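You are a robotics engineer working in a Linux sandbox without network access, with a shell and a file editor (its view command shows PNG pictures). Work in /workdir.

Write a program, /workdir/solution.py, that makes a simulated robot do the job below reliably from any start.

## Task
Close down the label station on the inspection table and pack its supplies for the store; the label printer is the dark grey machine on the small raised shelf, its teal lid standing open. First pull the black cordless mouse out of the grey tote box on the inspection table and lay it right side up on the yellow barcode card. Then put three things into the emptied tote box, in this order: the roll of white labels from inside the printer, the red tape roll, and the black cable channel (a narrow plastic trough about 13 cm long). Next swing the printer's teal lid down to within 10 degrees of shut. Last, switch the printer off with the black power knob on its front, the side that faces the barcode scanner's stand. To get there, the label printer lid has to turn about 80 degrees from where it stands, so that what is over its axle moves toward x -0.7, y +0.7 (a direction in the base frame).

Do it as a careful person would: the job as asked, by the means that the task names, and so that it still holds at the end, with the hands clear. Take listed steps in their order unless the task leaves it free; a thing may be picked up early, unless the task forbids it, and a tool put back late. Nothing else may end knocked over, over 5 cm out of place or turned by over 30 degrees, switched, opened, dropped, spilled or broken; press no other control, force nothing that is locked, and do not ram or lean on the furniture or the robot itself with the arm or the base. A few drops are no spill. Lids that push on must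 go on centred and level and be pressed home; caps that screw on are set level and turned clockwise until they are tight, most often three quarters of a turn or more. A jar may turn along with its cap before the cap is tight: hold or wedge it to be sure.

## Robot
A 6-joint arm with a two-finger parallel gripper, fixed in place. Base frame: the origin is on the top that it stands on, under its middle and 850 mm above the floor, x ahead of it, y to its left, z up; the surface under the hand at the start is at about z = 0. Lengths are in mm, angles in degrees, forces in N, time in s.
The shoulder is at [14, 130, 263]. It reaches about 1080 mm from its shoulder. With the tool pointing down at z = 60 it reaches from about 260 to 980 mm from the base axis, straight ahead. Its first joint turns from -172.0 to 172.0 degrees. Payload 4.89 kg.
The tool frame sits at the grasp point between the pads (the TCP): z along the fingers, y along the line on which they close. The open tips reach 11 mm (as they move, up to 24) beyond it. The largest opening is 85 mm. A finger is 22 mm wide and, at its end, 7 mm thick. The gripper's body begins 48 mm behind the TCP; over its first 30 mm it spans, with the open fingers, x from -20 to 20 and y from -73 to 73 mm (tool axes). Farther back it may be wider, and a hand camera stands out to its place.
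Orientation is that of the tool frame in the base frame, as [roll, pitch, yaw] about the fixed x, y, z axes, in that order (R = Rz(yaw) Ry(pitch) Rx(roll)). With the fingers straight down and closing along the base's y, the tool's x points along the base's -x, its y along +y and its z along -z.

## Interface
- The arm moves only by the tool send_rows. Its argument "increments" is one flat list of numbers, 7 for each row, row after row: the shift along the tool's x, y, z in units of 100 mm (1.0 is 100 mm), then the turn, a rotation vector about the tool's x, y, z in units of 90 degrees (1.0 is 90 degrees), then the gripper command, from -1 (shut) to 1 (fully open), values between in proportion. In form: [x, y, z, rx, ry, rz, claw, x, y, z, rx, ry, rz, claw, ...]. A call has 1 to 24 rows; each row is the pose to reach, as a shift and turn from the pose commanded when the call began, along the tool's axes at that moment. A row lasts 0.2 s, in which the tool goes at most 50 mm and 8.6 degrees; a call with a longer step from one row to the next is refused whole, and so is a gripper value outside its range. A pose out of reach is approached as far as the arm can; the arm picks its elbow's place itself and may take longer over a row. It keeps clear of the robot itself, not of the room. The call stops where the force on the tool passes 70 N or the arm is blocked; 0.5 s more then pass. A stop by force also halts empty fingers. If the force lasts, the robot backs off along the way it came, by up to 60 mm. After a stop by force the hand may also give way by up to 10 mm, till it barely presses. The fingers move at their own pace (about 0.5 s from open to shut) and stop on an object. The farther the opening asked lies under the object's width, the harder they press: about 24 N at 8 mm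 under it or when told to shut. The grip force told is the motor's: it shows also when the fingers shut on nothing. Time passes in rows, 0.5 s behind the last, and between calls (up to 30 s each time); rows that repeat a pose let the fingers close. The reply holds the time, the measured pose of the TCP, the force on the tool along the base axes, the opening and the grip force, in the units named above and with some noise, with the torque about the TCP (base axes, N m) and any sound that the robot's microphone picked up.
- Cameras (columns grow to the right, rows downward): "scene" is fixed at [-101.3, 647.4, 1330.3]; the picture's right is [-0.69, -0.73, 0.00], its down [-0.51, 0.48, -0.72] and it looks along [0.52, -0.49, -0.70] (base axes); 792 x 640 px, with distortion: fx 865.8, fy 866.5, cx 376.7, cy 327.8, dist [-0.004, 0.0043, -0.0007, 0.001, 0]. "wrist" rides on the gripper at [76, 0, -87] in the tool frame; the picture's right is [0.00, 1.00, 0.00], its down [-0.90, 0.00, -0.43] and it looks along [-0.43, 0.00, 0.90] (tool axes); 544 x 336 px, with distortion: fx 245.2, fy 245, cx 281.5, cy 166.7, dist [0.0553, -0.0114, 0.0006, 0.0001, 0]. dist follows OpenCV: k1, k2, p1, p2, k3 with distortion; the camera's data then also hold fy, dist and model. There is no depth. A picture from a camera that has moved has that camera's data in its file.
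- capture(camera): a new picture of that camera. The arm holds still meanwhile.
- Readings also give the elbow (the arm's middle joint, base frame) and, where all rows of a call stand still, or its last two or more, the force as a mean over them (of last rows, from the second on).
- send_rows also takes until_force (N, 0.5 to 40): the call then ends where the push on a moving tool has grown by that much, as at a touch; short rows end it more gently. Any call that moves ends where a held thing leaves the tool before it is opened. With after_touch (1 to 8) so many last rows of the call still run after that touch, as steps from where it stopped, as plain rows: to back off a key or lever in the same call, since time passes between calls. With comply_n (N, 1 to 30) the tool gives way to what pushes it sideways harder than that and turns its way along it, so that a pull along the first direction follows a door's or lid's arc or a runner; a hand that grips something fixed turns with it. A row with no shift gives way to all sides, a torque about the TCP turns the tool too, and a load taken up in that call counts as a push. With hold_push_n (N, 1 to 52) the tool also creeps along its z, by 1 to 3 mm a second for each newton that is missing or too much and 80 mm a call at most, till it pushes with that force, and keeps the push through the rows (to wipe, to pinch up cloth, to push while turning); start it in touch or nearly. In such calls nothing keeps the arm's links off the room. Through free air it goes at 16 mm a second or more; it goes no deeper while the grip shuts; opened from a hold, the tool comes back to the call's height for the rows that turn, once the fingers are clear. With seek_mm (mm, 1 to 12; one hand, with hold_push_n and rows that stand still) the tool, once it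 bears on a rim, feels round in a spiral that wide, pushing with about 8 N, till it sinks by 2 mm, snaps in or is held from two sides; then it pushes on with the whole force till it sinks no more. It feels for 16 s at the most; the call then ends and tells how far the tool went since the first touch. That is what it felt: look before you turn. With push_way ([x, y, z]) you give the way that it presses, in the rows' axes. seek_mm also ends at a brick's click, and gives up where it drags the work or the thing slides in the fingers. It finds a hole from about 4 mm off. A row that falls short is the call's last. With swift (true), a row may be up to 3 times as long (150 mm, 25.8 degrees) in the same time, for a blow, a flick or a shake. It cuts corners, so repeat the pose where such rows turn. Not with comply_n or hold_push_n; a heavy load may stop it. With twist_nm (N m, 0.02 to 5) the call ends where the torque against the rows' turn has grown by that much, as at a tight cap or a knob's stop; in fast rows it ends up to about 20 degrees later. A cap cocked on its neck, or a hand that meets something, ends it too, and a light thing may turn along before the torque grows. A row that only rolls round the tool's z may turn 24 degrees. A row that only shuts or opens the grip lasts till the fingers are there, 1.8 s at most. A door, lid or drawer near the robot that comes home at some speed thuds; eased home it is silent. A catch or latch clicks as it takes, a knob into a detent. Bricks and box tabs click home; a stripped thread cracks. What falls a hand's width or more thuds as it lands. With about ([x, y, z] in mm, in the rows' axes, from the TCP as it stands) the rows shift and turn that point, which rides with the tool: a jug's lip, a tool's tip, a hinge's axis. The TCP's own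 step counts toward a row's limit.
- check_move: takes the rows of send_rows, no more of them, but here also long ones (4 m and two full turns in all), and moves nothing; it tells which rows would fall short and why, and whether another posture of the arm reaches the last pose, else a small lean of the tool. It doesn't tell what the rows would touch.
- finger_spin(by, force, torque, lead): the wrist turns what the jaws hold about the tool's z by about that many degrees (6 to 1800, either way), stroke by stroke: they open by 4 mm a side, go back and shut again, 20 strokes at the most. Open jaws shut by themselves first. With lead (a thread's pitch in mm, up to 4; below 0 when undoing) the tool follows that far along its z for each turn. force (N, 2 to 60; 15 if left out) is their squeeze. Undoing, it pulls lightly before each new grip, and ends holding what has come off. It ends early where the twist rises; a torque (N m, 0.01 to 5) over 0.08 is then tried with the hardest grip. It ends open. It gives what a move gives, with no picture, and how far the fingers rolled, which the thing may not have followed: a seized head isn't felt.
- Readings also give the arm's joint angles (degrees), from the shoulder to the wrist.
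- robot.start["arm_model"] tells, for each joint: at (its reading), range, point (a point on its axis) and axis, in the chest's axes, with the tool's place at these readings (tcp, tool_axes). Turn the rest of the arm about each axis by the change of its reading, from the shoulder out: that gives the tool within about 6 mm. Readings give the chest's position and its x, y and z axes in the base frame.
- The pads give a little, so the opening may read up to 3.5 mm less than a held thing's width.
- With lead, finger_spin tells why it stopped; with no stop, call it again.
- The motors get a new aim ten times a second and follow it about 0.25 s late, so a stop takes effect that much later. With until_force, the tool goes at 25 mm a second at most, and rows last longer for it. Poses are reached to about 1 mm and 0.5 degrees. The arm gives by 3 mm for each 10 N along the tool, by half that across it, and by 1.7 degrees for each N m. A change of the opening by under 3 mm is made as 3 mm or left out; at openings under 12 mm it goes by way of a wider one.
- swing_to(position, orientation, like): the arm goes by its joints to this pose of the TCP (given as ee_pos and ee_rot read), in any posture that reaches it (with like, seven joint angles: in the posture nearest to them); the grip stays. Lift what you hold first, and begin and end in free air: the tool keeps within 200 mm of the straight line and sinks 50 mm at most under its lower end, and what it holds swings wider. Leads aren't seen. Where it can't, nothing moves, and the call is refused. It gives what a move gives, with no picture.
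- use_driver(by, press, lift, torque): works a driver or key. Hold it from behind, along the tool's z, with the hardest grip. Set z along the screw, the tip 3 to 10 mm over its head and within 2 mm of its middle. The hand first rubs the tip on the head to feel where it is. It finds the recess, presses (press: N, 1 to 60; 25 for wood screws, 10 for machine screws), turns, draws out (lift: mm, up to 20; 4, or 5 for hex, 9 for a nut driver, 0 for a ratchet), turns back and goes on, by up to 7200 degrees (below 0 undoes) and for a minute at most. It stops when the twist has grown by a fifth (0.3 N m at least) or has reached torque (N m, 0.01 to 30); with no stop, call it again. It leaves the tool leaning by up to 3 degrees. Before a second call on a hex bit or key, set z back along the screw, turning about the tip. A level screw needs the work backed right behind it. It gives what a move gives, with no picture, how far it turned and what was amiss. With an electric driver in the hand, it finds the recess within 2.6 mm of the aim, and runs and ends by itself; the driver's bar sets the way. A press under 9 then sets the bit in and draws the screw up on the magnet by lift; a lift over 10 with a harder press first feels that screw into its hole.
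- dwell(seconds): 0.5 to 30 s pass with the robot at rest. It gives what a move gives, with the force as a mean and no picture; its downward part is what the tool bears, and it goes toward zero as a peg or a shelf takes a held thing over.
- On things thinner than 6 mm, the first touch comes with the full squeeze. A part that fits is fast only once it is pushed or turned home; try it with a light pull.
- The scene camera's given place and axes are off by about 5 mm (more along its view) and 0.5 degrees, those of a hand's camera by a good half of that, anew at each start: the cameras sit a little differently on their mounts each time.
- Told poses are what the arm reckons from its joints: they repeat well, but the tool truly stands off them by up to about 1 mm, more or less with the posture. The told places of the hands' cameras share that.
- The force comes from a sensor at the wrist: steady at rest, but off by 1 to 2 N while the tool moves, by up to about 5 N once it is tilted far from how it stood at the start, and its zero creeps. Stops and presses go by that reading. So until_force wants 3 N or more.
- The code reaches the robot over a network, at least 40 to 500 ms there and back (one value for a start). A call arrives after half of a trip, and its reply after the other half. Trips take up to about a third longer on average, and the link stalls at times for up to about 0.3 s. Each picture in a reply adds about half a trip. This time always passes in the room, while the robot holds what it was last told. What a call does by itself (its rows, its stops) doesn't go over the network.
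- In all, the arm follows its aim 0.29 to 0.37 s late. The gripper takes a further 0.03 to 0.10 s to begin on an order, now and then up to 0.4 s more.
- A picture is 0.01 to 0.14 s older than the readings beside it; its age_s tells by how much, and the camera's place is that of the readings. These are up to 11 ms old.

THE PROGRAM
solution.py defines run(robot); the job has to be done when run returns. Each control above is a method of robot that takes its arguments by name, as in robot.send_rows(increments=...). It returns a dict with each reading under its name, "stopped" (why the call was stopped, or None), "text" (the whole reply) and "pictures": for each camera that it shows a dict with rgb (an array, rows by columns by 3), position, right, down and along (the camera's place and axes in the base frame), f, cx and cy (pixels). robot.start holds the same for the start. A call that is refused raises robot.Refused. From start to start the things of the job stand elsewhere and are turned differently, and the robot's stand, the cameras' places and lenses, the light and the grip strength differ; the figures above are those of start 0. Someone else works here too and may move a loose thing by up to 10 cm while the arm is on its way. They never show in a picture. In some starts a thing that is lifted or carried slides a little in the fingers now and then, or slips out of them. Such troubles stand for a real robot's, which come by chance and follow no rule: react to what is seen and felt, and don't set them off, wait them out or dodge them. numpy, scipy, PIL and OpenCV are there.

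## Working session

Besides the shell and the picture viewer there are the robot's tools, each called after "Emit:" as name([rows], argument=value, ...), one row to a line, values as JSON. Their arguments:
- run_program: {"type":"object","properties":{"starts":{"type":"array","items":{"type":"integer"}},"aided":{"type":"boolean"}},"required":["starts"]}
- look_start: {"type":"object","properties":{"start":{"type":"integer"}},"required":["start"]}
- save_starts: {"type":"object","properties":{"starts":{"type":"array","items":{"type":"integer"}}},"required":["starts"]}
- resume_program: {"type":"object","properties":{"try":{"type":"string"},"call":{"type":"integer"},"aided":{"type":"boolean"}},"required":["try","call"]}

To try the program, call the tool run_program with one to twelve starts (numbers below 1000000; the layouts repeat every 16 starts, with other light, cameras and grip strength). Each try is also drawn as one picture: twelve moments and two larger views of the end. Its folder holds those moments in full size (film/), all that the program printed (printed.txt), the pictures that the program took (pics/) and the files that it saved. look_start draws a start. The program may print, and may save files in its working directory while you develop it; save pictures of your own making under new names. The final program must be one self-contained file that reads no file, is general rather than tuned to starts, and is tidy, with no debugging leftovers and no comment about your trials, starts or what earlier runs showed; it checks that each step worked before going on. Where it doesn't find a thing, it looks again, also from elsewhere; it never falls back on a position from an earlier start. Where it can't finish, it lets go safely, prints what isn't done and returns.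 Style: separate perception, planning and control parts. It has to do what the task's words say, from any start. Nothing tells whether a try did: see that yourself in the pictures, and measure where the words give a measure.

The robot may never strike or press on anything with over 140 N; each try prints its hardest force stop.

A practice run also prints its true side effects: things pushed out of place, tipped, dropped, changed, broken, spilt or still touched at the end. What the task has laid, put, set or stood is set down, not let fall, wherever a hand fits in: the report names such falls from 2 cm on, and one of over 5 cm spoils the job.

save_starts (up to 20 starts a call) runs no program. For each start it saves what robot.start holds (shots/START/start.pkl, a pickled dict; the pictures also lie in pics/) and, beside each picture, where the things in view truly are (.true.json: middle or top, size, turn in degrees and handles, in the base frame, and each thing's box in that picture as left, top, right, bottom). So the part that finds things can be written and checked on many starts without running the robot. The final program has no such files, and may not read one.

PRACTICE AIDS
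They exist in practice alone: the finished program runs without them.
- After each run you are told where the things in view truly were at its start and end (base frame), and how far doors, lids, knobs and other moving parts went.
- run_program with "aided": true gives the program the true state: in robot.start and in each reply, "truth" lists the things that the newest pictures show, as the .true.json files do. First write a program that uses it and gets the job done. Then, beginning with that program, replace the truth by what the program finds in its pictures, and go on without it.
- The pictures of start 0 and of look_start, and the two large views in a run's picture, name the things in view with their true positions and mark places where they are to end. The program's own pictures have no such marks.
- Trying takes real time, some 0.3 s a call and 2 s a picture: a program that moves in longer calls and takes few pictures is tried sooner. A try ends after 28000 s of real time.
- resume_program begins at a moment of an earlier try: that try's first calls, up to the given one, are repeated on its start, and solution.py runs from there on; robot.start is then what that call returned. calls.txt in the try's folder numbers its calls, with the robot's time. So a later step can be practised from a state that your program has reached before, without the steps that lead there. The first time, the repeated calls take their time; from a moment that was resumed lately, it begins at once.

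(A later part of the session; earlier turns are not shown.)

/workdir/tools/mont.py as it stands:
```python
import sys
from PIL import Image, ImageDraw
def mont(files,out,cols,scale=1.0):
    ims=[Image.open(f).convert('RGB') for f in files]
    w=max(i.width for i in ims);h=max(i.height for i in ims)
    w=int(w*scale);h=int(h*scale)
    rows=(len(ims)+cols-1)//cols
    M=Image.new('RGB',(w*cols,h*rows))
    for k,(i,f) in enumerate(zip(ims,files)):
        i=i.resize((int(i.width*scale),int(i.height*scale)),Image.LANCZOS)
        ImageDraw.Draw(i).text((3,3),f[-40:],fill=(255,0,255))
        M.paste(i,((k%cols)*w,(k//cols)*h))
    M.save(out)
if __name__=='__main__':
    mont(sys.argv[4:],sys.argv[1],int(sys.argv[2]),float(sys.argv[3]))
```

View /workdir/view/sc1.png

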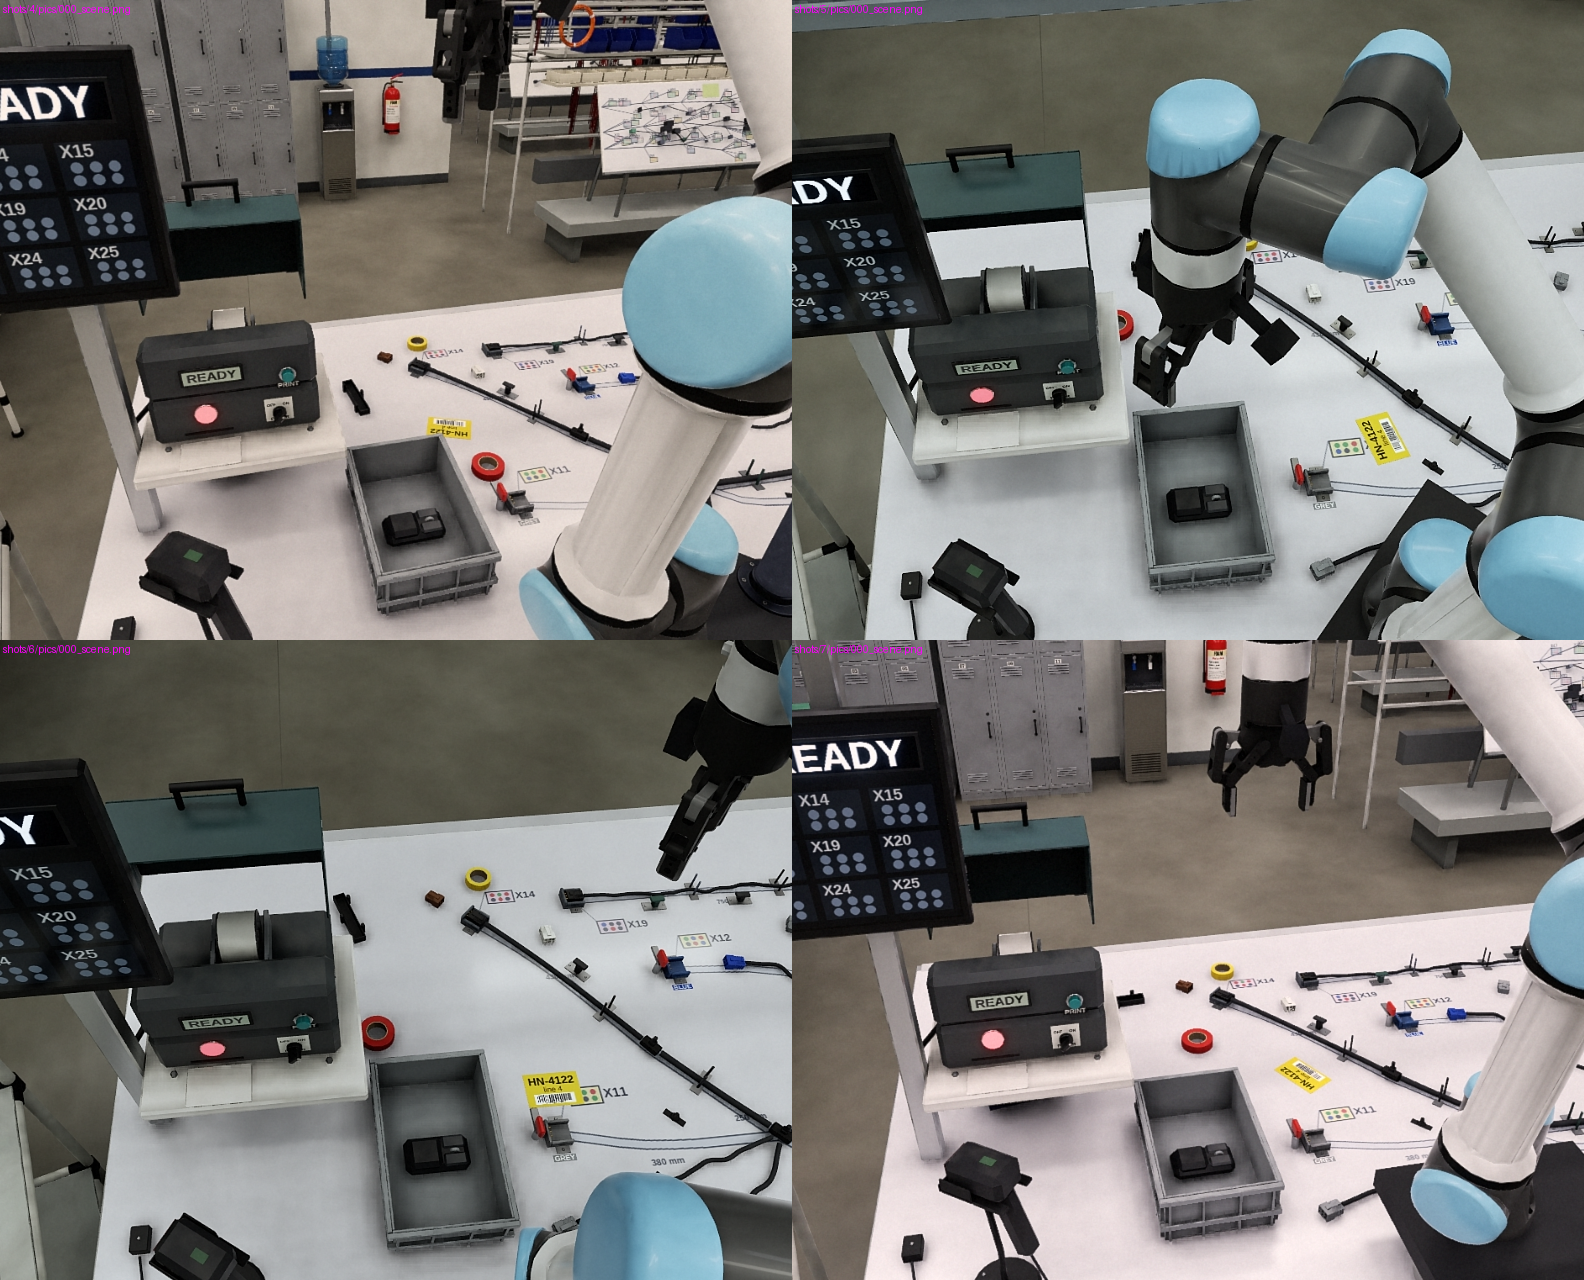

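View /workdir/view/sc2.png

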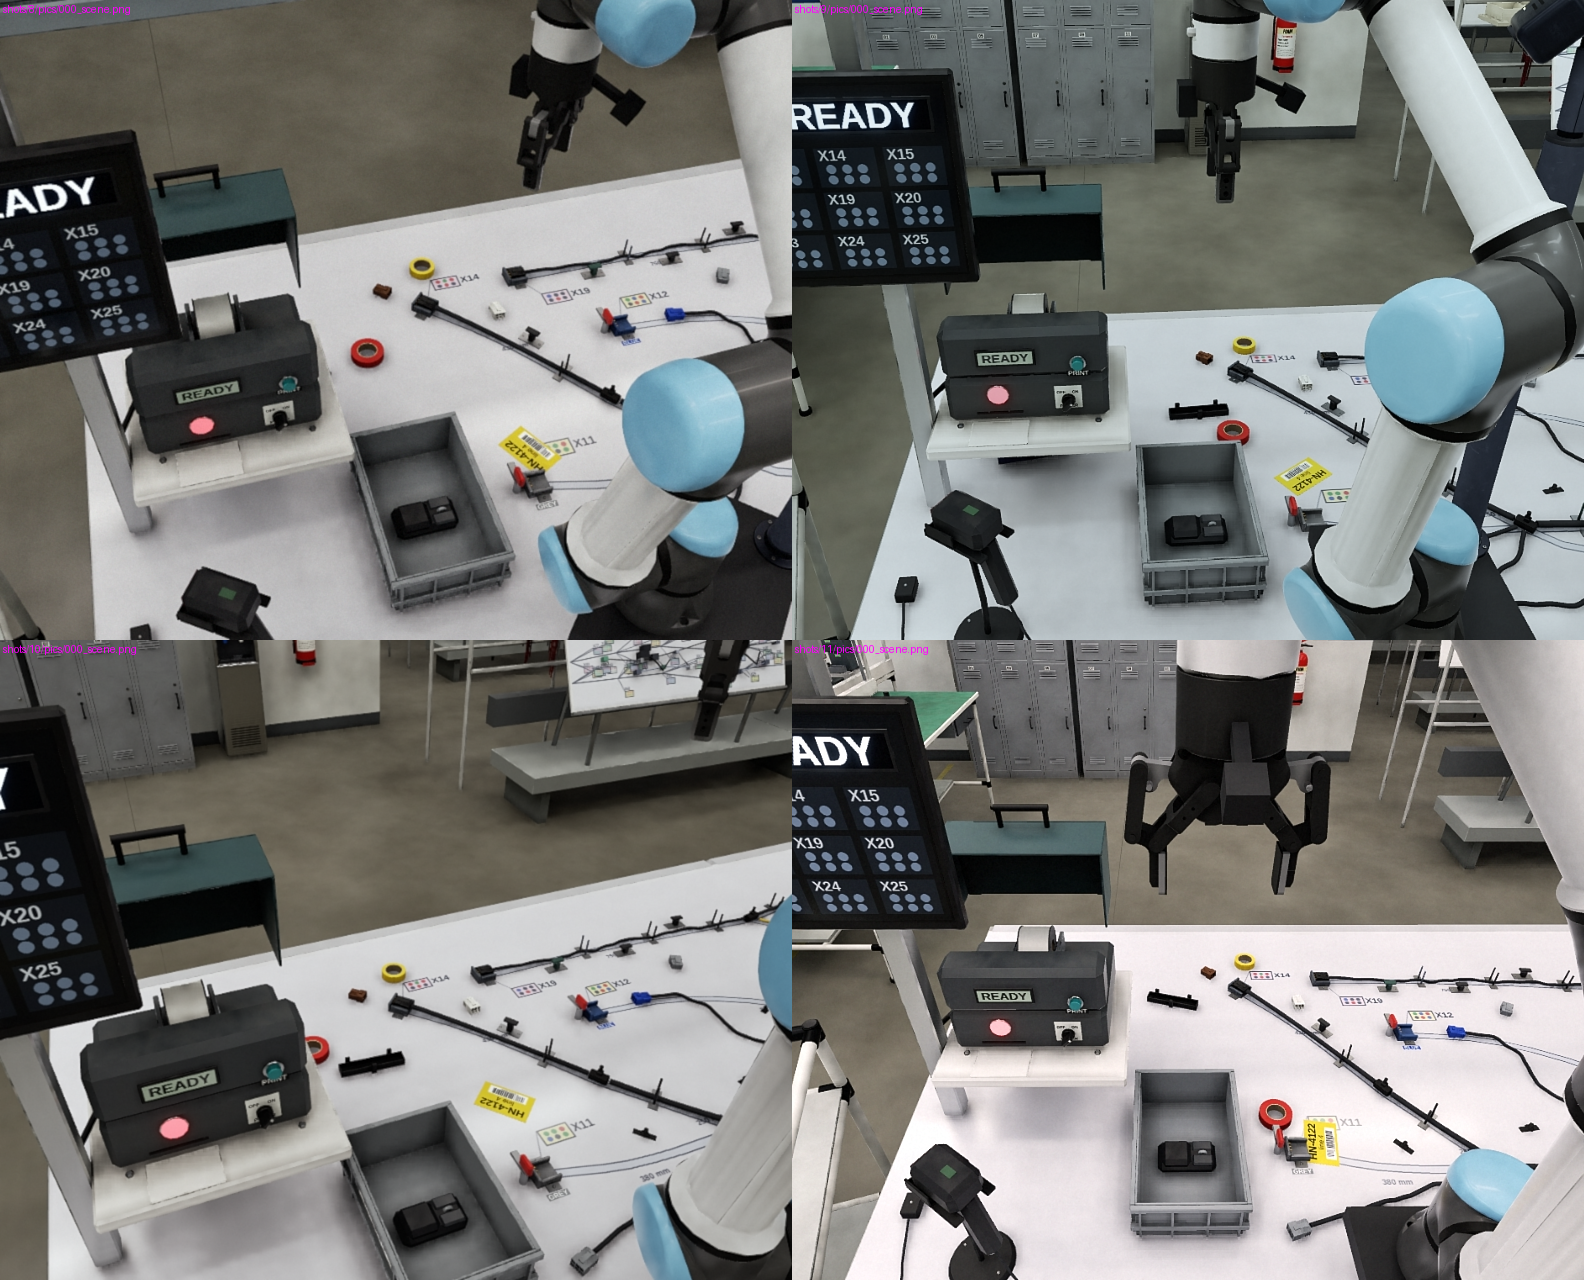

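View /workdir/view/sc3.png

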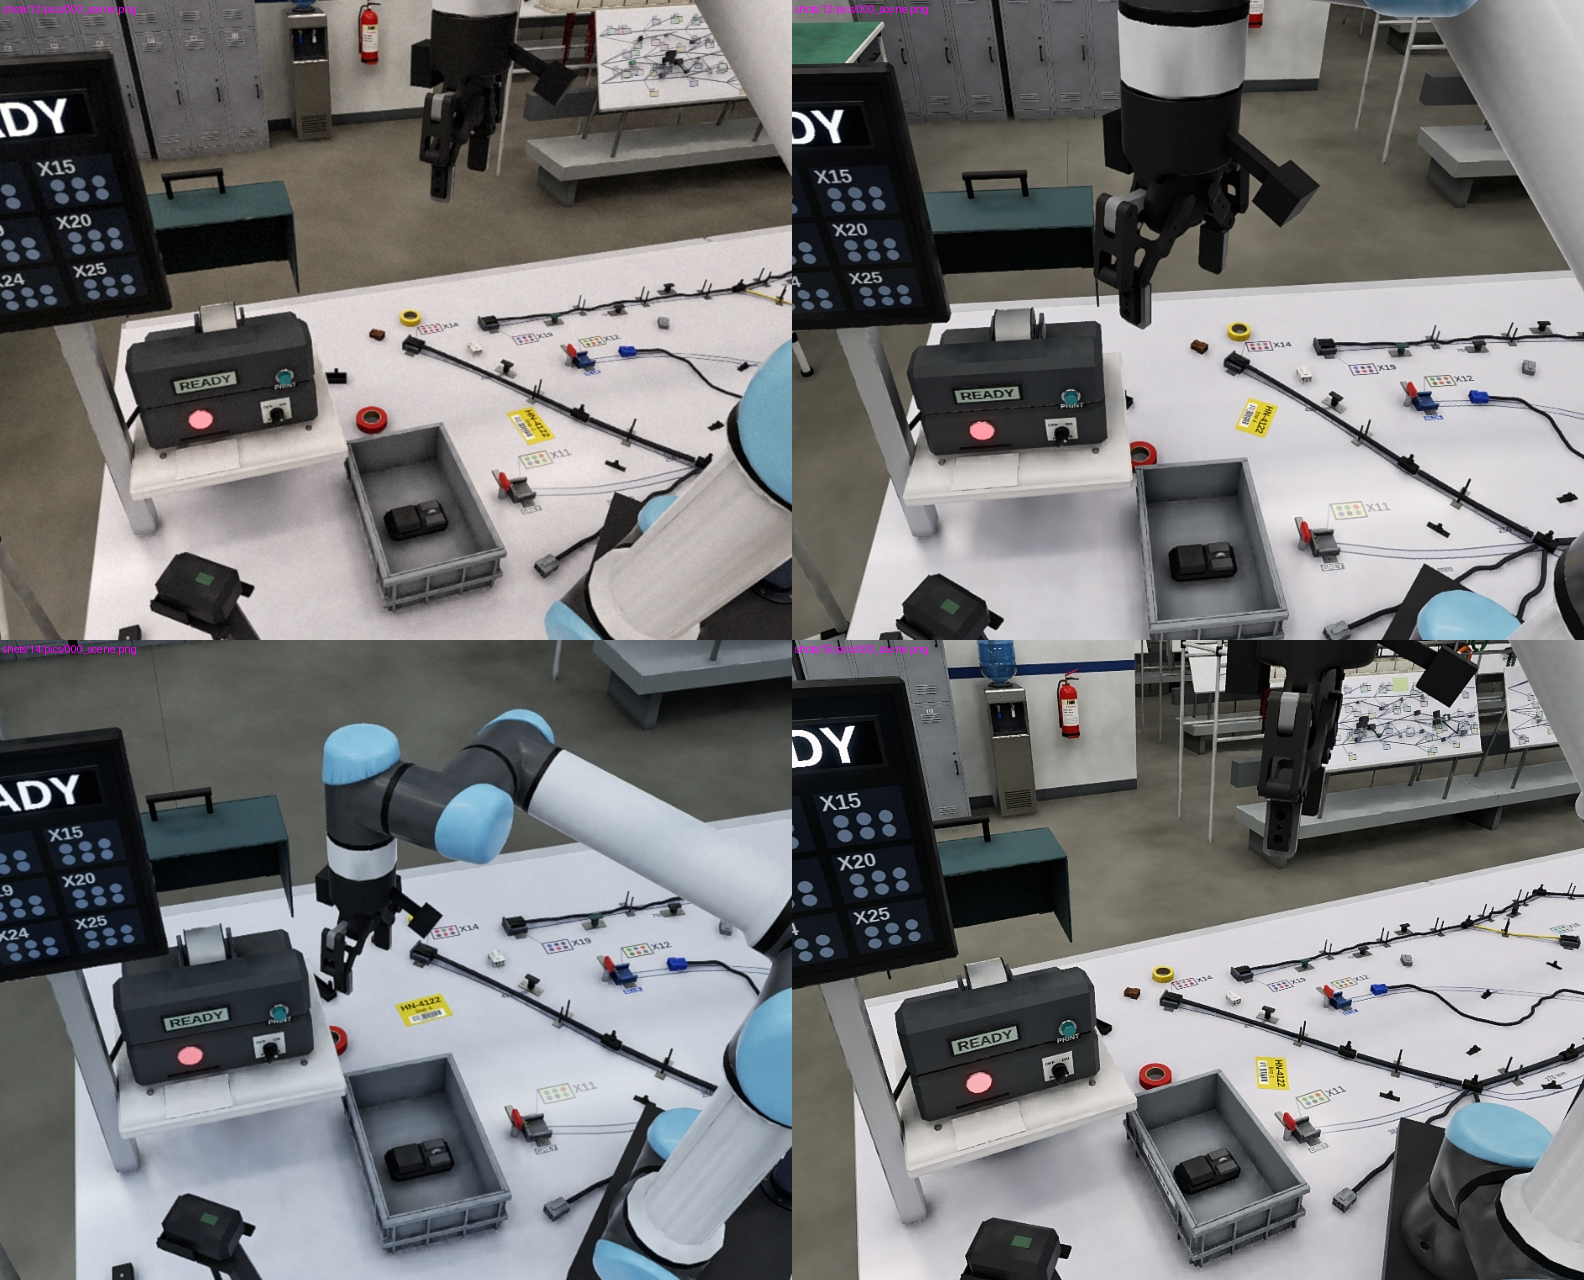

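```bash
cd /workdir; python3 tools/mont.py view/wr0.png 3 1 $(for i in 0 1 2 3 4 5 6 7 8 9 10 11 12 13 14; do echo shots/$i/pics/000_wrist.png; done); cat shots/14/pics/000_scene.true.json; echo; cat shots/1/pics/000_scene.true.json
```

```text
{"time_s": 0.0, "things": [{"name": "cordless mouse", "centre": [445.0, 21.0, 21.0], "size": [60.0, 110.0, 34.0], "yaw": 135.0, "tilt": 0, "foot_top_z": [4.0, 38.0], "box": [384, 498, 455, 542]}, {"name": "route card", "centre": [614.0, -307.0, 0.0], "size": [100.0, 65.0, 1.0], "yaw": -130.0, "tilt": 0, "foot_top_z": [0.0, 1.0], "box": [395, 353, 453, 387]}, {"name": "label roll", "centre": [831.0, 39.0, 324.0], "size": [60.0, 77.0, 77.0], "yaw": -135.0, "tilt": 0, "foot_top_z": [285.0, 362.0], "box": [183, 283, 228, 326]}, {"name": "order 4107 tote box", "top": [445.0, 21.0, 4.0], "size": [272.0, 172.0], "yaw": 135.0}, {"name": "tape roll", "centre": [724.0, -133.0, 10.0], "size": [68.0, 68.0, 19.0], "yaw": 49.0, "tilt": 0, "foot_top_z": [0.0, 19.0], "box": [329, 386, 347, 416]}, {"name": "cable channel", "centre": [848.0, -257.0, 12.0], "size": [130.0, 39.0, 24.0], "yaw": 164.0, "tilt": 0, "foot_top_z": [0.0, 24.0], "box": [313, 333, 337, 362]}, {"name": "label printer lid", "centre": [856.0, 13.0, 493.0], "handles": [[859.0, 11.0, 584.0]], "moves": "turns", "axis": [0.71, 0.71, 0.0], "pivot": [886.0, -16.0, 395.0], "now": 85.0, "shut_open": [0.0, 85.0], "box": [140, 147, 294, 278]}, {"name": "label printer power switch", "centre": [667.0, 104.0, 240.0], "handles": [[662.0, 109.0, 240.0]], "moves": "turns", "axis": [0.71, -0.71, 0.0], "pivot": [675.0, 95.0, 240.0], "now": 90.0, "shut_open": [0.0, 90.0], "box": [262, 402, 278, 424]}, {"name": "label printer print button", "centre": [656.0, 86.0, 315.0], "handles": [[652.0, 91.0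, 315.0]], "moves": "slides", "axis": [0.71, -0.71, 0.0], "now": -0.0, "shut_open": [0.0, 5.0], "box": [273, 366, 287, 381]}, {"name": "barcode scanner", "centre": [546.0, 394.0, 194.0], "size": [120.0, 58.0, 162.0], "yaw": -170.0, "tilt": 0, "foot_top_z": [113.0, 275.0], "box": [161, 553, 266, 660]}]}
{"time_s": 0.0, "things": [{"name": "cordless mouse", "centre": [300.0, 330.0, 21.0], "size": [60.0, 110.0, 34.0], "yaw": 180.0, "tilt": 0, "foot_top_z": [4.0, 38.0], "box": [383, 508, 449, 554]}, {"name": "route card", "centre": [404.0, 6.0, 0.0], "size": [100.0, 65.0, 1.0], "yaw": -108.0, "tilt": 0, "foot_top_z": [0.0, 1.0], "box": [502, 439, 558, 463]}, {"name": "label roll", "centre": [560.0, 615.0, 324.0], "size": [60.0, 77.0, 77.0], "yaw": -90.0, "tilt": 0, "foot_top_z": [285.0, 362.0], "box": [179, 322, 221, 350]}, {"name": "order 4107 tote box", "top": [300.0, 330.0, 4.0], "size": [272.0, 172.0], "yaw": 180.0}, {"name": "tape roll", "centre": [596.0, 212.0, 10.0], "size": [68.0, 68.0, 19.0], "yaw": -55.0, "tilt": 0, "foot_top_z": [0.0, 19.0], "box": [388, 409, 418, 434]}, {"name": "cable channel", "centre": [674.0, 374.0, 12.0], "size": [130.0, 39.0, 24.0], "yaw": 119.0, "tilt": 0, "foot_top_z": [0.0, 24.0], "box": [320, 402, 345, 424]}, {"name": "label printer lid", "centre": [597.0, 615.0, 493.0], "handles": [[600.0, 615.0, 584.0]], "moves": "turns", "axis": [0.0, 1.0, 0.0], "pivot": [638.0, 615.0, 395.0], "now": 85.0, "shut_open": [0.0, 85.0], "box": [102, 183, 283, 342]}, {"name": "label printer power switch", "centre": [398.0, 545.0, 240.0], "handles": [[391.0, 545.0, 240.0]], "moves": "turns", "axis": [1.0, 0.0, 0.0], "pivot": [410.0, 545.0, 240.0], "now": 90.0, "shut_open": [0.0, 90.0], "box": [263, 422, 280, 443]}]}
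```

View /workdir/view/wr0.png

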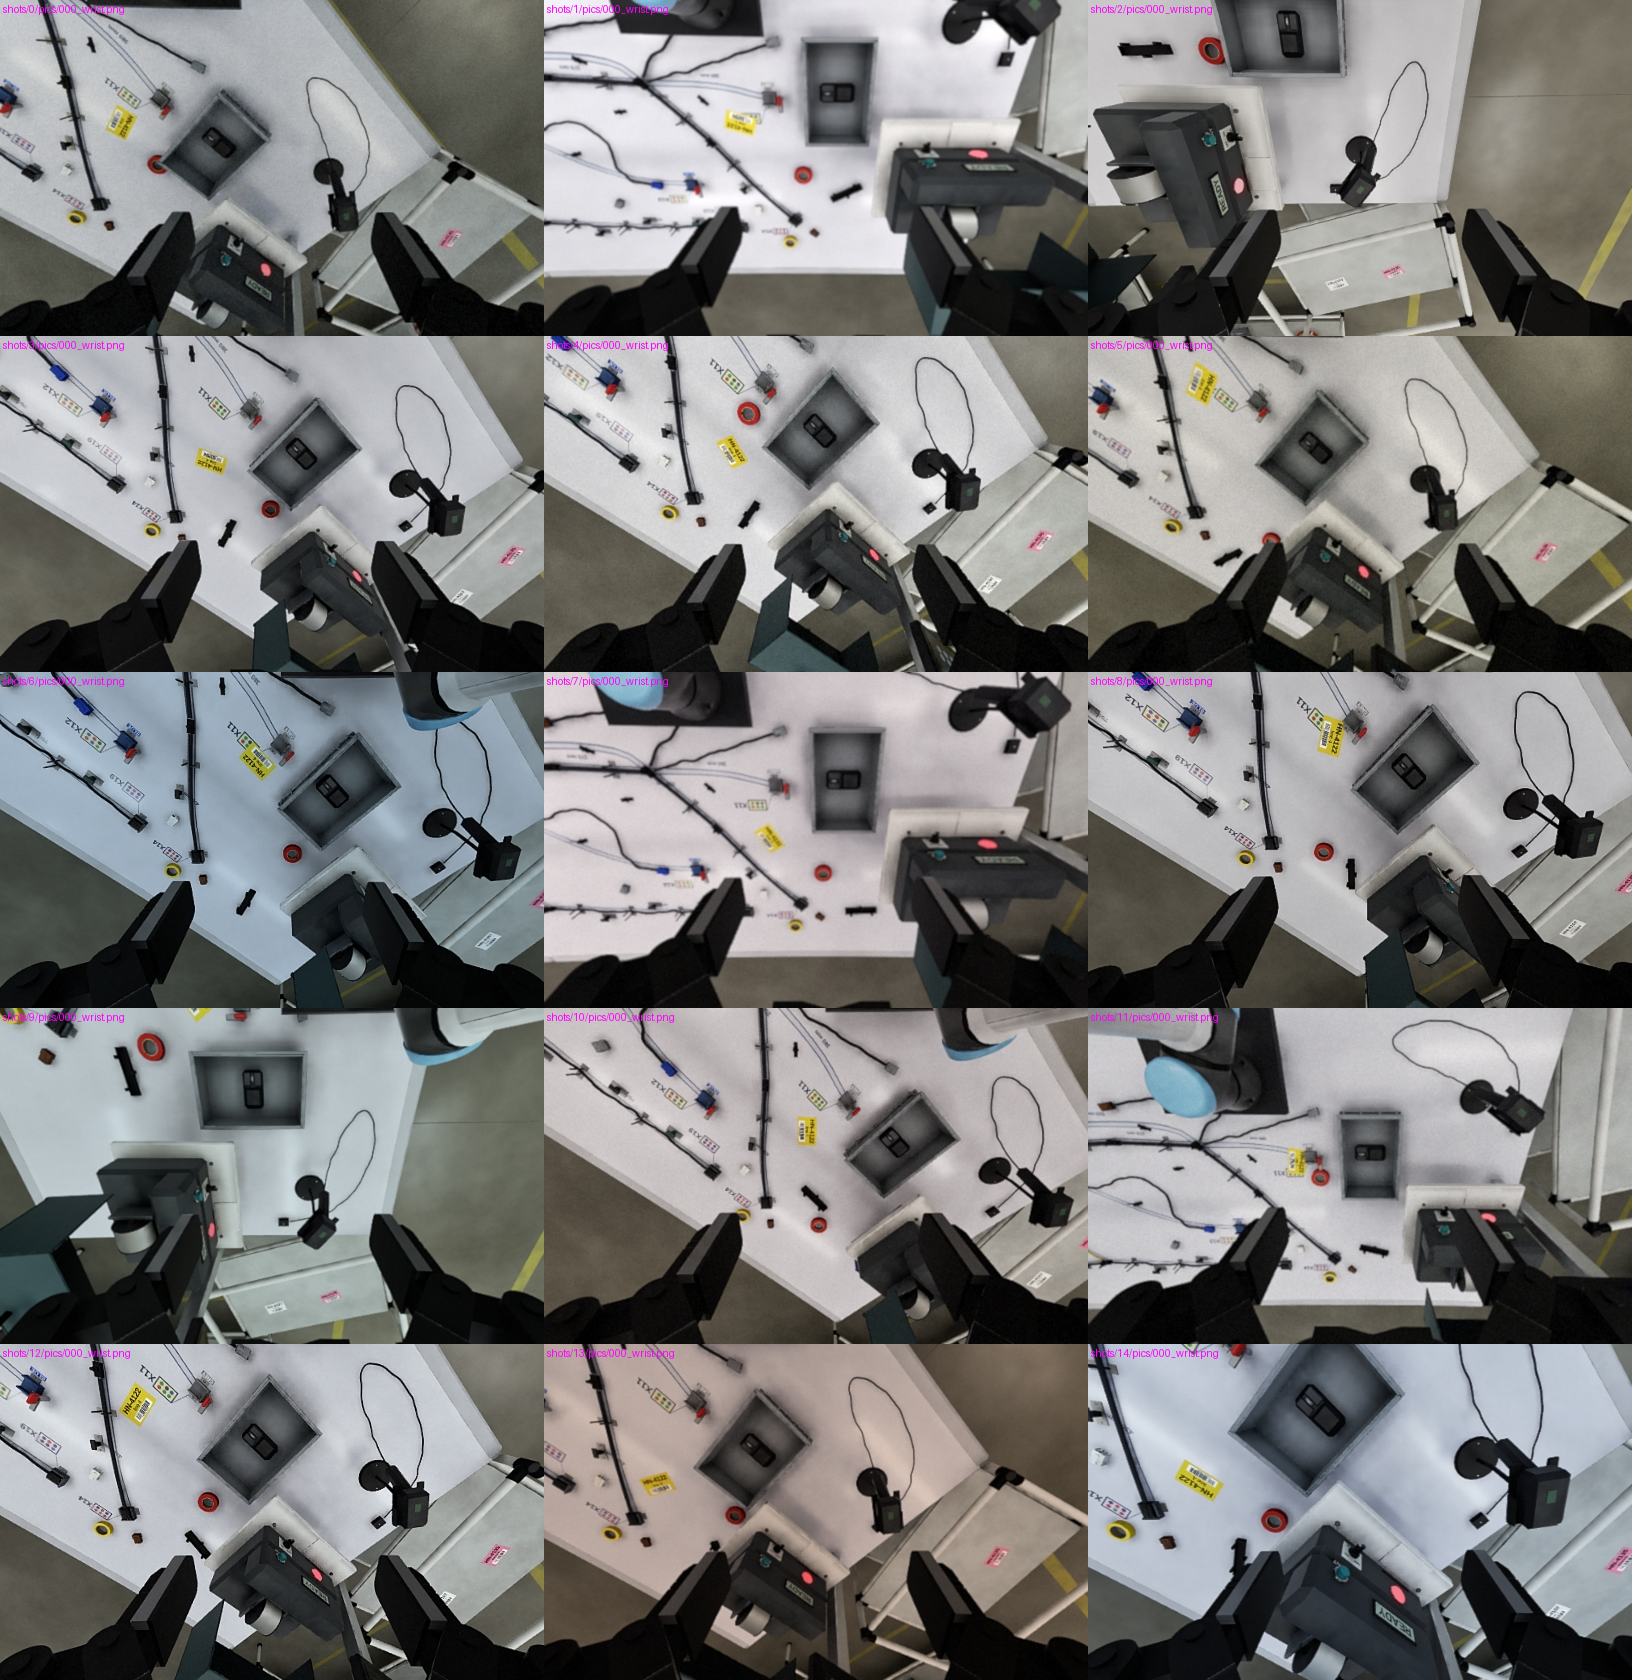

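Emit:
look_start(start=2)

```text
t: 0.0
ee_pos: [432.8, -36.8, 706.2]
ee_rot: [-180.0, 0.0, -180.0]
contact_force: [0.0, 0.0, 0.0]
moment: [0.0, 0.0, 0.0]
finger_gap: 85.1
grasp_force: 0.0
joint angles: [-26.6, -5.6, 0.0, 53.6, 48.0, 90.0, -26.6]
elbow: [26.0, 25.0, 686.0]
chest position: [-0.0, -0.0, 263.1]
chest axes: [[1.0, 0.0, 0.0], [0.0, 1.0, 0.0], [0.0, 0.0, 1.0]]
pictures: runs/002_start2/pics/000_scene.png, runs/002_start2/pics/000_wrist.png
```

```bash
cd /workdir; ls -R runs; python3 - <<'E'
from PIL import Image
a=Image.open('shots/6/pics/000_scene.png').crop((90,120,440,490)).resize((1050,1110),Image.LANCZOS)
a.save('view/a.png')
E
```

```text
runs:
002_start2

runs/002_start2:
pics

runs/002_start2/pics:
000_scene.json
000_scene.png
000_wrist.json
000_wrist.png
```

View /workdir/view/a.png

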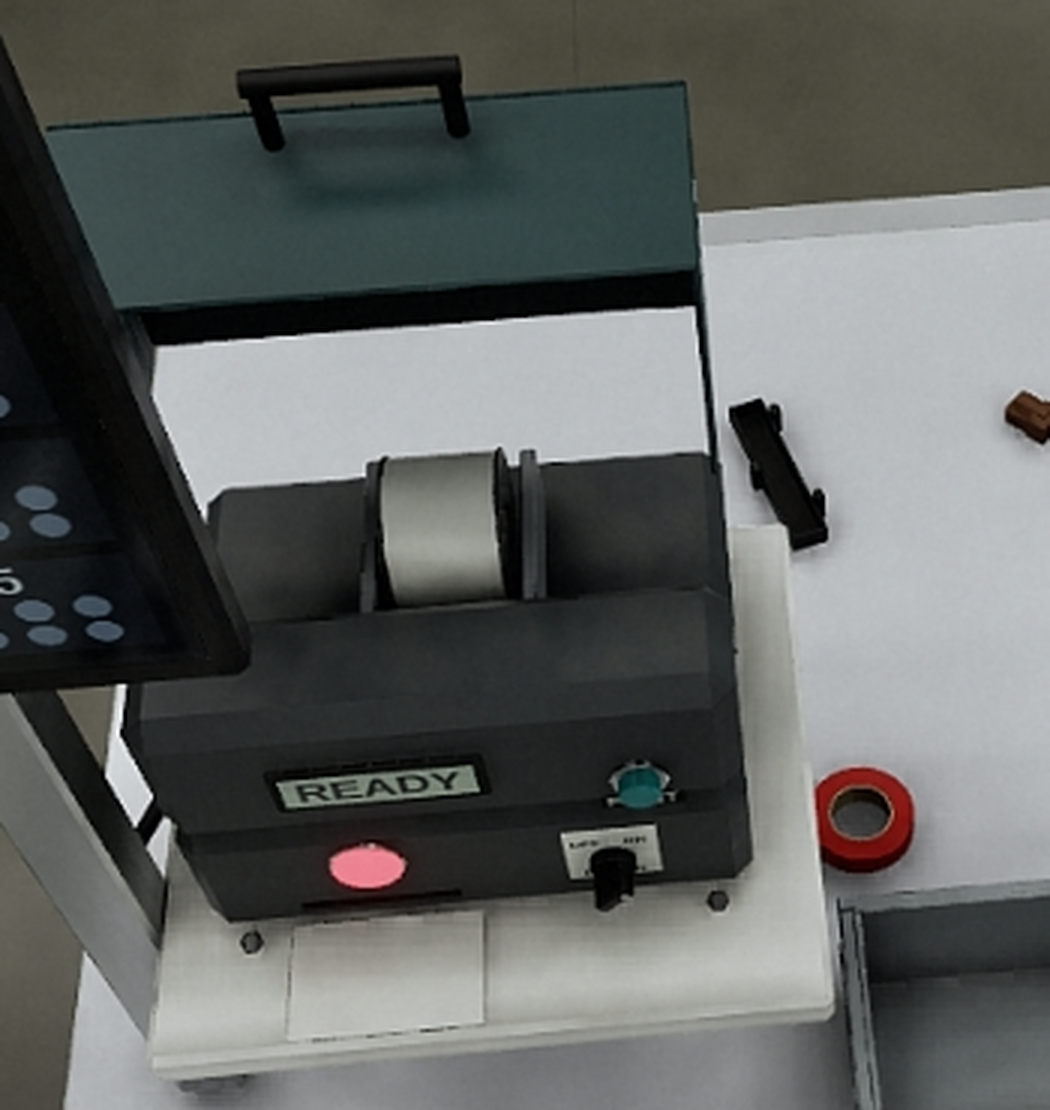

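```bash
cd /workdir; cat > tools/dev.py <<'E'
import json,pickle,numpy as np,cv2
from PIL import Image, ImageDraw
def load_start(s): return pickle.load(open(f'/workdir/shots/{s}/start.pkl','rb'))
def truth(s):
    T={}
    for c in('scene','wrist'):
        for t in json.load(open(f'/workdir/shots/{s}/pics/000_{c}.true.json'))['things']: T[t['name']]=t
    return T
def station(s):
    T=truth(s%16); a=np.array(T['label printer power switch']['axis']); yaw=np.radians(round(np.degrees(np.arctan2(a[1],a[0]))/45)*45)
    R=np.array([[np.cos(yaw),-np.sin(yaw),0],[np.sin(yaw),np.cos(yaw),0],[0,0,1]])
    es=[np.array(T['label roll']['centre'])-R@[0,0,324],np.array(T['label printer lid']['pivot'])-R@[78,0,395],np.array(T['label printer power switch']['pivot'])-R@[-150,-70,240],np.array(T['order 4107 tote box']['top'])-R@[-260,-285,4]]
    o=np.mean(es,0); o[2]=0
    return R,o
def loadpic(path):
    d=json.load(open(path[:-4]+'.json')); d={k:(np.array(v) if isinstance(v,list) else v) for k,v in d.items()}
    d['rgb']=np.array(Image.open(path).convert('RGB')); return d
def proj(p,X):
    X=np.atleast_2d(X)-p['position']; z=X@p['along']; x=X@p['right']/z; y=X@p['down']/z
    k1,k2,p1,p2,k3=p['dist']; r2=x*x+y*y; g=1+k1*r2+k2*r2**2+k3*r2**3
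    return np.c_[p['f']*(x*g+2*p1*x*y+p2*(r2+2*x*x))+p['cx'],p['fy']*(y*g+p1*(r2+2*y*y)+2*p2*x*y)+p['cy']]
def ray(p,uv):
    K=np.array([[p['f'],0,p['cx']],[0,p['fy'],p['cy']],[0,0,1]])
    n=cv2.undistortPoints(np.array(uv,float).reshape(-1,1,2),K,np.array(p['dist'],float)).reshape(-1,2)
    d=n[:,:1]*p['right']+n[:,1:]*p['down']+p['along']; return d/np.linalg.norm(d,axis=1,keepdims=True)
def to_station(p,R,o):
    q=dict(p); q['position']=R.T@(p['position']-o)
    for k in('right','down','along'): q[k]=R.T@p[k]
    return q
def tri(obs):
    A=np.zeros((3,3));b=np.zeros(3)
    for p,uv in obs:
        d=ray(p,uv)[0];M=np.eye(3)-np.outer(d,d);A+=M;b+=M@p['position']
    X=np.linalg.solve(A,b); return X,[np.round(proj(p,X)[0]-uv,1).tolist() for p,uv in obs]
def onplane(p,uv,ax,val):
    d=ray(p,uv); t=(val-p['position'][ax])/d[:,ax]; return p['position']+d*t[:,None]
def scene(s):
    return to_station(load_start(s)['pictures']['scene'],*station(s))
def box_edges(lo,hi):
    c=np.array([[x,y,z] for x in(lo[0],hi[0]) for y in(lo[1],hi[1]) for z in(lo[2],hi[2])],float)
    return [(c[i],c[j]) for i in range(8) for j in range(i) if bin(i^j).count('1')==1]
def overlay(p,edges,scale=2,crop=None,gamma=1.0,col=(255,0,255)):
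    rgb=(255*(p['rgb']/255.)**gamma).astype(np.uint8)
    im=cv2.resize(rgb,None,fx=scale,fy=scale,interpolation=cv2.INTER_CUBIC)
    for a,b in edges:
        X=np.linspace(a,b,20); rel=X-p['position']; z=rel@p['along']
        ok=(z>5)&(np.linalg.norm(rel,axis=1)<z*1.9)
        uv=(proj(p,X)+.5)*scale-.5
        for i in range(19):
            if ok[i] and ok[i+1]: cv2.line(im,tuple((uv[i]*16).astype(int).tolist()),tuple((uv[i+1]*16).astype(int).tolist()),col,1,cv2.LINE_AA,4)
    if crop: im=im[crop[1]*scale:crop[3]*scale,crop[0]*scale:crop[2]*scale]
    return im
def save(ims,path,cols=2):
    h=max(i.shape[0] for i in ims);w=max(i.shape[1] for i in ims);r=(len(ims)+cols-1)//cols
    M=np.zeros((h*r,w*cols,3),np.uint8)
    for k,i in enumerate(ims): M[k//cols*h:k//cols*h+i.shape[0],k%cols*w:k%cols*w+i.shape[1]]=i
    Image.fromarray(M).save(path)
E
cat > /tmp/t.py <<'E'
import sys; sys.path.insert(0,'/workdir/tools')
from dev import *
np.set_printoptions(precision=0,suppress=True)
for s in range(16):
    R,o=station(s);T=truth(s)
    f=lambda n:(R.T@(np.array(T[n]['centre'])-o))[:2] if n in T else None
    y=np.degrees(np.arctan2(R[1,0],R[0,0]))
    print(s,'yaw',round(y),'axis',(R.T@(np.array([60,0,0])-o))[:2],'card',f('route card'),(T['route card']['yaw']-y)%180,'tape',f('tape roll'),'chan',f('cable channel'),(T['cable channel']['yaw']-y)%180 if 'cable channel' in T else '', 'cam',scene(s)['position'])
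S={s:scene(s) for s in range(16)}
print('monitor top right',tri([(S[0],(132,80)),(S[1],(117,41)),(S[2],(203,114)),(S[3],(114,117)),(S[4],(132,45)),(S[9],(160,68)),(S[11],(122,58))]))
print('monitor bot right',tri([(S[0],(170,279)),(S[1],(169,312)),(S[2],(220,279)),(S[3],(167,332)),(S[4],(179,296)),(S[9],(187,281)),(S[11],(175,288))]))
print('shelf front right',tri([(S[0],(331,430)),(S[1],(346,468)),(S[2],(345,431)),(S[3],(349,447)),(S[4],(345,450)),(S[9],(339,450)),(S[11],(335,446))]))
print('shelf front left',tri([(S[0],(127,430)),(S[1],(122,534)),(S[2],(172,428)),(S[3],(118,497)),(S[4],(137,489)),(S[9],(135,458)),(S[11],(141,444))]))
print('lid top right back',tri([(S[0],(311,151)),(S[1],(265,195)),(S[3],(270,149)),(S[4],(300,194)),(S[9],(309,184)),(S[11],(314,182))]))
print('lid side low front',tri([(S[0],(311,264)),(S[1],(283,306)),(S[3],(288,271)),(S[4],(305,298)),(S[9],(311,288)),(S[11],(315,286))]))
print('tote far right',tri([(S[0],(451,417)),(S[1],(432,433)),(S[3],(450,397)),(S[4],(444,436)),(S[9],(453,443)),(S[11],(447,430))]))
print('tote near right',tri([(S[0],(456,561)),(S[1],(517,542)),(S[3],(513,539)),(S[4],(500,556)),(S[9],(475,560)),(S[11],(461,569))]))
print('scanner top',tri([(S[0],(157,516)),(S[1],(231,590)),(S[3],(217,591)),(S[4],(192,556)),(S[9],(178,510)),(S[11],(155,531))]))
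print('post foot',onplane(S[0],[(137,460),(158,459)],2,0),onplane(S[2],[(175,456),(190,455)],2,0))
E
python3 /tmp/t.py
```

```text
0 yaw -45 axis [-568. -623.] card [ -83. -547.] 9.0 tape [ -46. -381.] chan None  cam [-1140.  -279.  1330.]
1 yaw 0 axis [-500. -615.] card [-156. -609.] 72.0 tape [  36. -403.] chan [ 114. -241.] 119.0 cam [-904.   74.  851.]
2 yaw -90 axis [-510. -555.] card [ -15. -521.] 142.0 tape [ -38. -243.] chan [ 143. -242.] 3.0 cam [-1576.  -301.  1269.]
3 yaw -45 axis [-568. -623.] card [ -17. -482.] 113.0 tape [ -35. -211.] chan [ 166. -256.] 18.0 cam [-969.   -2. 1334.]
4 yaw -45 axis [-567. -523.] card [   6. -445.] 69.0 tape [-137. -479.] chan [ 157. -257.] 10.0 cam [-940.  -67.  860.]
5 yaw -45 axis [-518. -572.] card [-160. -641.] 10.0 tape [ 152. -173.] chan [ 344. -247.] 164.0 cam [-938. -171. 1412.]
6 yaw -45 axis [-568. -522.] card [-154. -515.] 89.0 tape [ -11. -208.] chan [ 277. -177.] 17.0 cam [-679. -145. 1181.]
7 yaw 0 axis [-500. -665.] card [ -47. -542.] 30.0 tape [  94. -351.] chan [ 277. -198.] 93.0 cam [-1232.   -61.  1046.]
8 yaw -45 axis [-518. -572.] card [-165. -519.] 28.0 tape [ 142. -287.] chan [ 144. -151.] 44.0 cam [-1017.     1.  1327.]
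9 yaw -90 axis [-560. -555.] card [-113. -514.] 124.0 tape [  18. -393.] chan [  99. -329.] 94.0 cam [-1264.  -160.  1055.]
10 yaw -45 axis [-568. -623.] card [ -73. -522.] 42.0 tape [ 176. -222.] chan [  99. -321.] 86.0 cam [-820.   11.  979.]
11 yaw 0 axis [-500. -665.] card [-218. -554.] 171.0 tape [-158. -472.] chan [ 197. -267.] 74.0 cam [-891. -235.  970.]
12 yaw -45 axis [-568. -522.] card [ -81. -603.] 3.0 tape [  15. -273.] chan [ 182. -190.] 75.0 cam [-897.  -42.  947.]
13 yaw -45 axis [-568. -522.] card [  77. -453.] 150.0 tape [ -15. -199.] chan [ 172. -136.] 56.0 cam [-881. -151. 1006.]
14 yaw -45 axis [-518. -572.] card [  91. -398.] 95.0 tape [  46. -197.] chan [ 221. -197.] 29.0 cam [-1075.    -3.  1244.]
15 yaw -45 axis [-568. -522.] card [ -72. -534.] 152.0 tape [   4. -299.] chan [ 247. -228.] 31.0 cam [-899.   80.  899.]
monitor top right (array([-175.,   48.,  800.]), [[3.7, 3.5], [-1.6, 5.7], [0.8, -12.8], [2.5, 10.2], [-0.2, 3.4], [-2.0, -4.8], [0.1, 3.5]])
monitor bot right (array([-182.,   51.,  484.]), [[4.0, 1.3], [-2.9, 7.6], [-0.3, -7.3], [1.9, 4.5], [-1.0, 1.1], [-1.5, -4.5], [2.1, 1.4]])
shelf front right (array([-196., -176.,  148.]), [[2.6, 4.1], [-3.2, 5.7], [1.0, -7.2], [-0.5, 4.4], [-0.6, 5.9], [0.4, -5.6], [2.6, -3.9]])
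shelf front left (array([-180.,  185.,  131.]), [[4.6, -1.7], [-8.0, 9.7], [-0.2, -7.7], [4.3, 5.8], [-4.0, 0.7], [-0.7, -1.8], [5.8, 0.3]])
lid top right back (array([  72., -143.,  543.]), [[5.2, 2.3], [-3.7, 5.1], [3.8, 7.0], [-5.3, -1.5], [1.1, -8.4], [1.1, -2.1]])
lid side low front (array([  -8., -138.,  373.]), [[3.4, 0.4], [-3.6, 4.6], [2.5, 5.9], [-2.0, -0.9], [0.7, -6.4], [0.7, -1.7]])
tote far right (array([ -96., -395.,   72.]), [[4.4, 3.6], [-3.2, 5.9], [4.0, 4.8], [-1.6, -2.4], [-1.1, -7.6], [-0.5, -2.7]])
tote near right (array([-400., -387.,   84.]), [[1.3, 0.7], [-1.3, 7.9], [1.3, 10.2], [-2.1, -2.6], [2.0, -7.9], [2.3, -6.6]])
scanner top (array([-445.,   56.,  266.]), [[2.4, -1.6], [-6.3, 8.0], [3.6, 7.8], [-2.0, -2.5], [-0.3, -6.0], [4.5, -2.1]])
post foot [[-151.  208.    0.]
 [-148.  168.    0.]] [[-141.  204.    0.]
 [-136.  172.    0.]]
```

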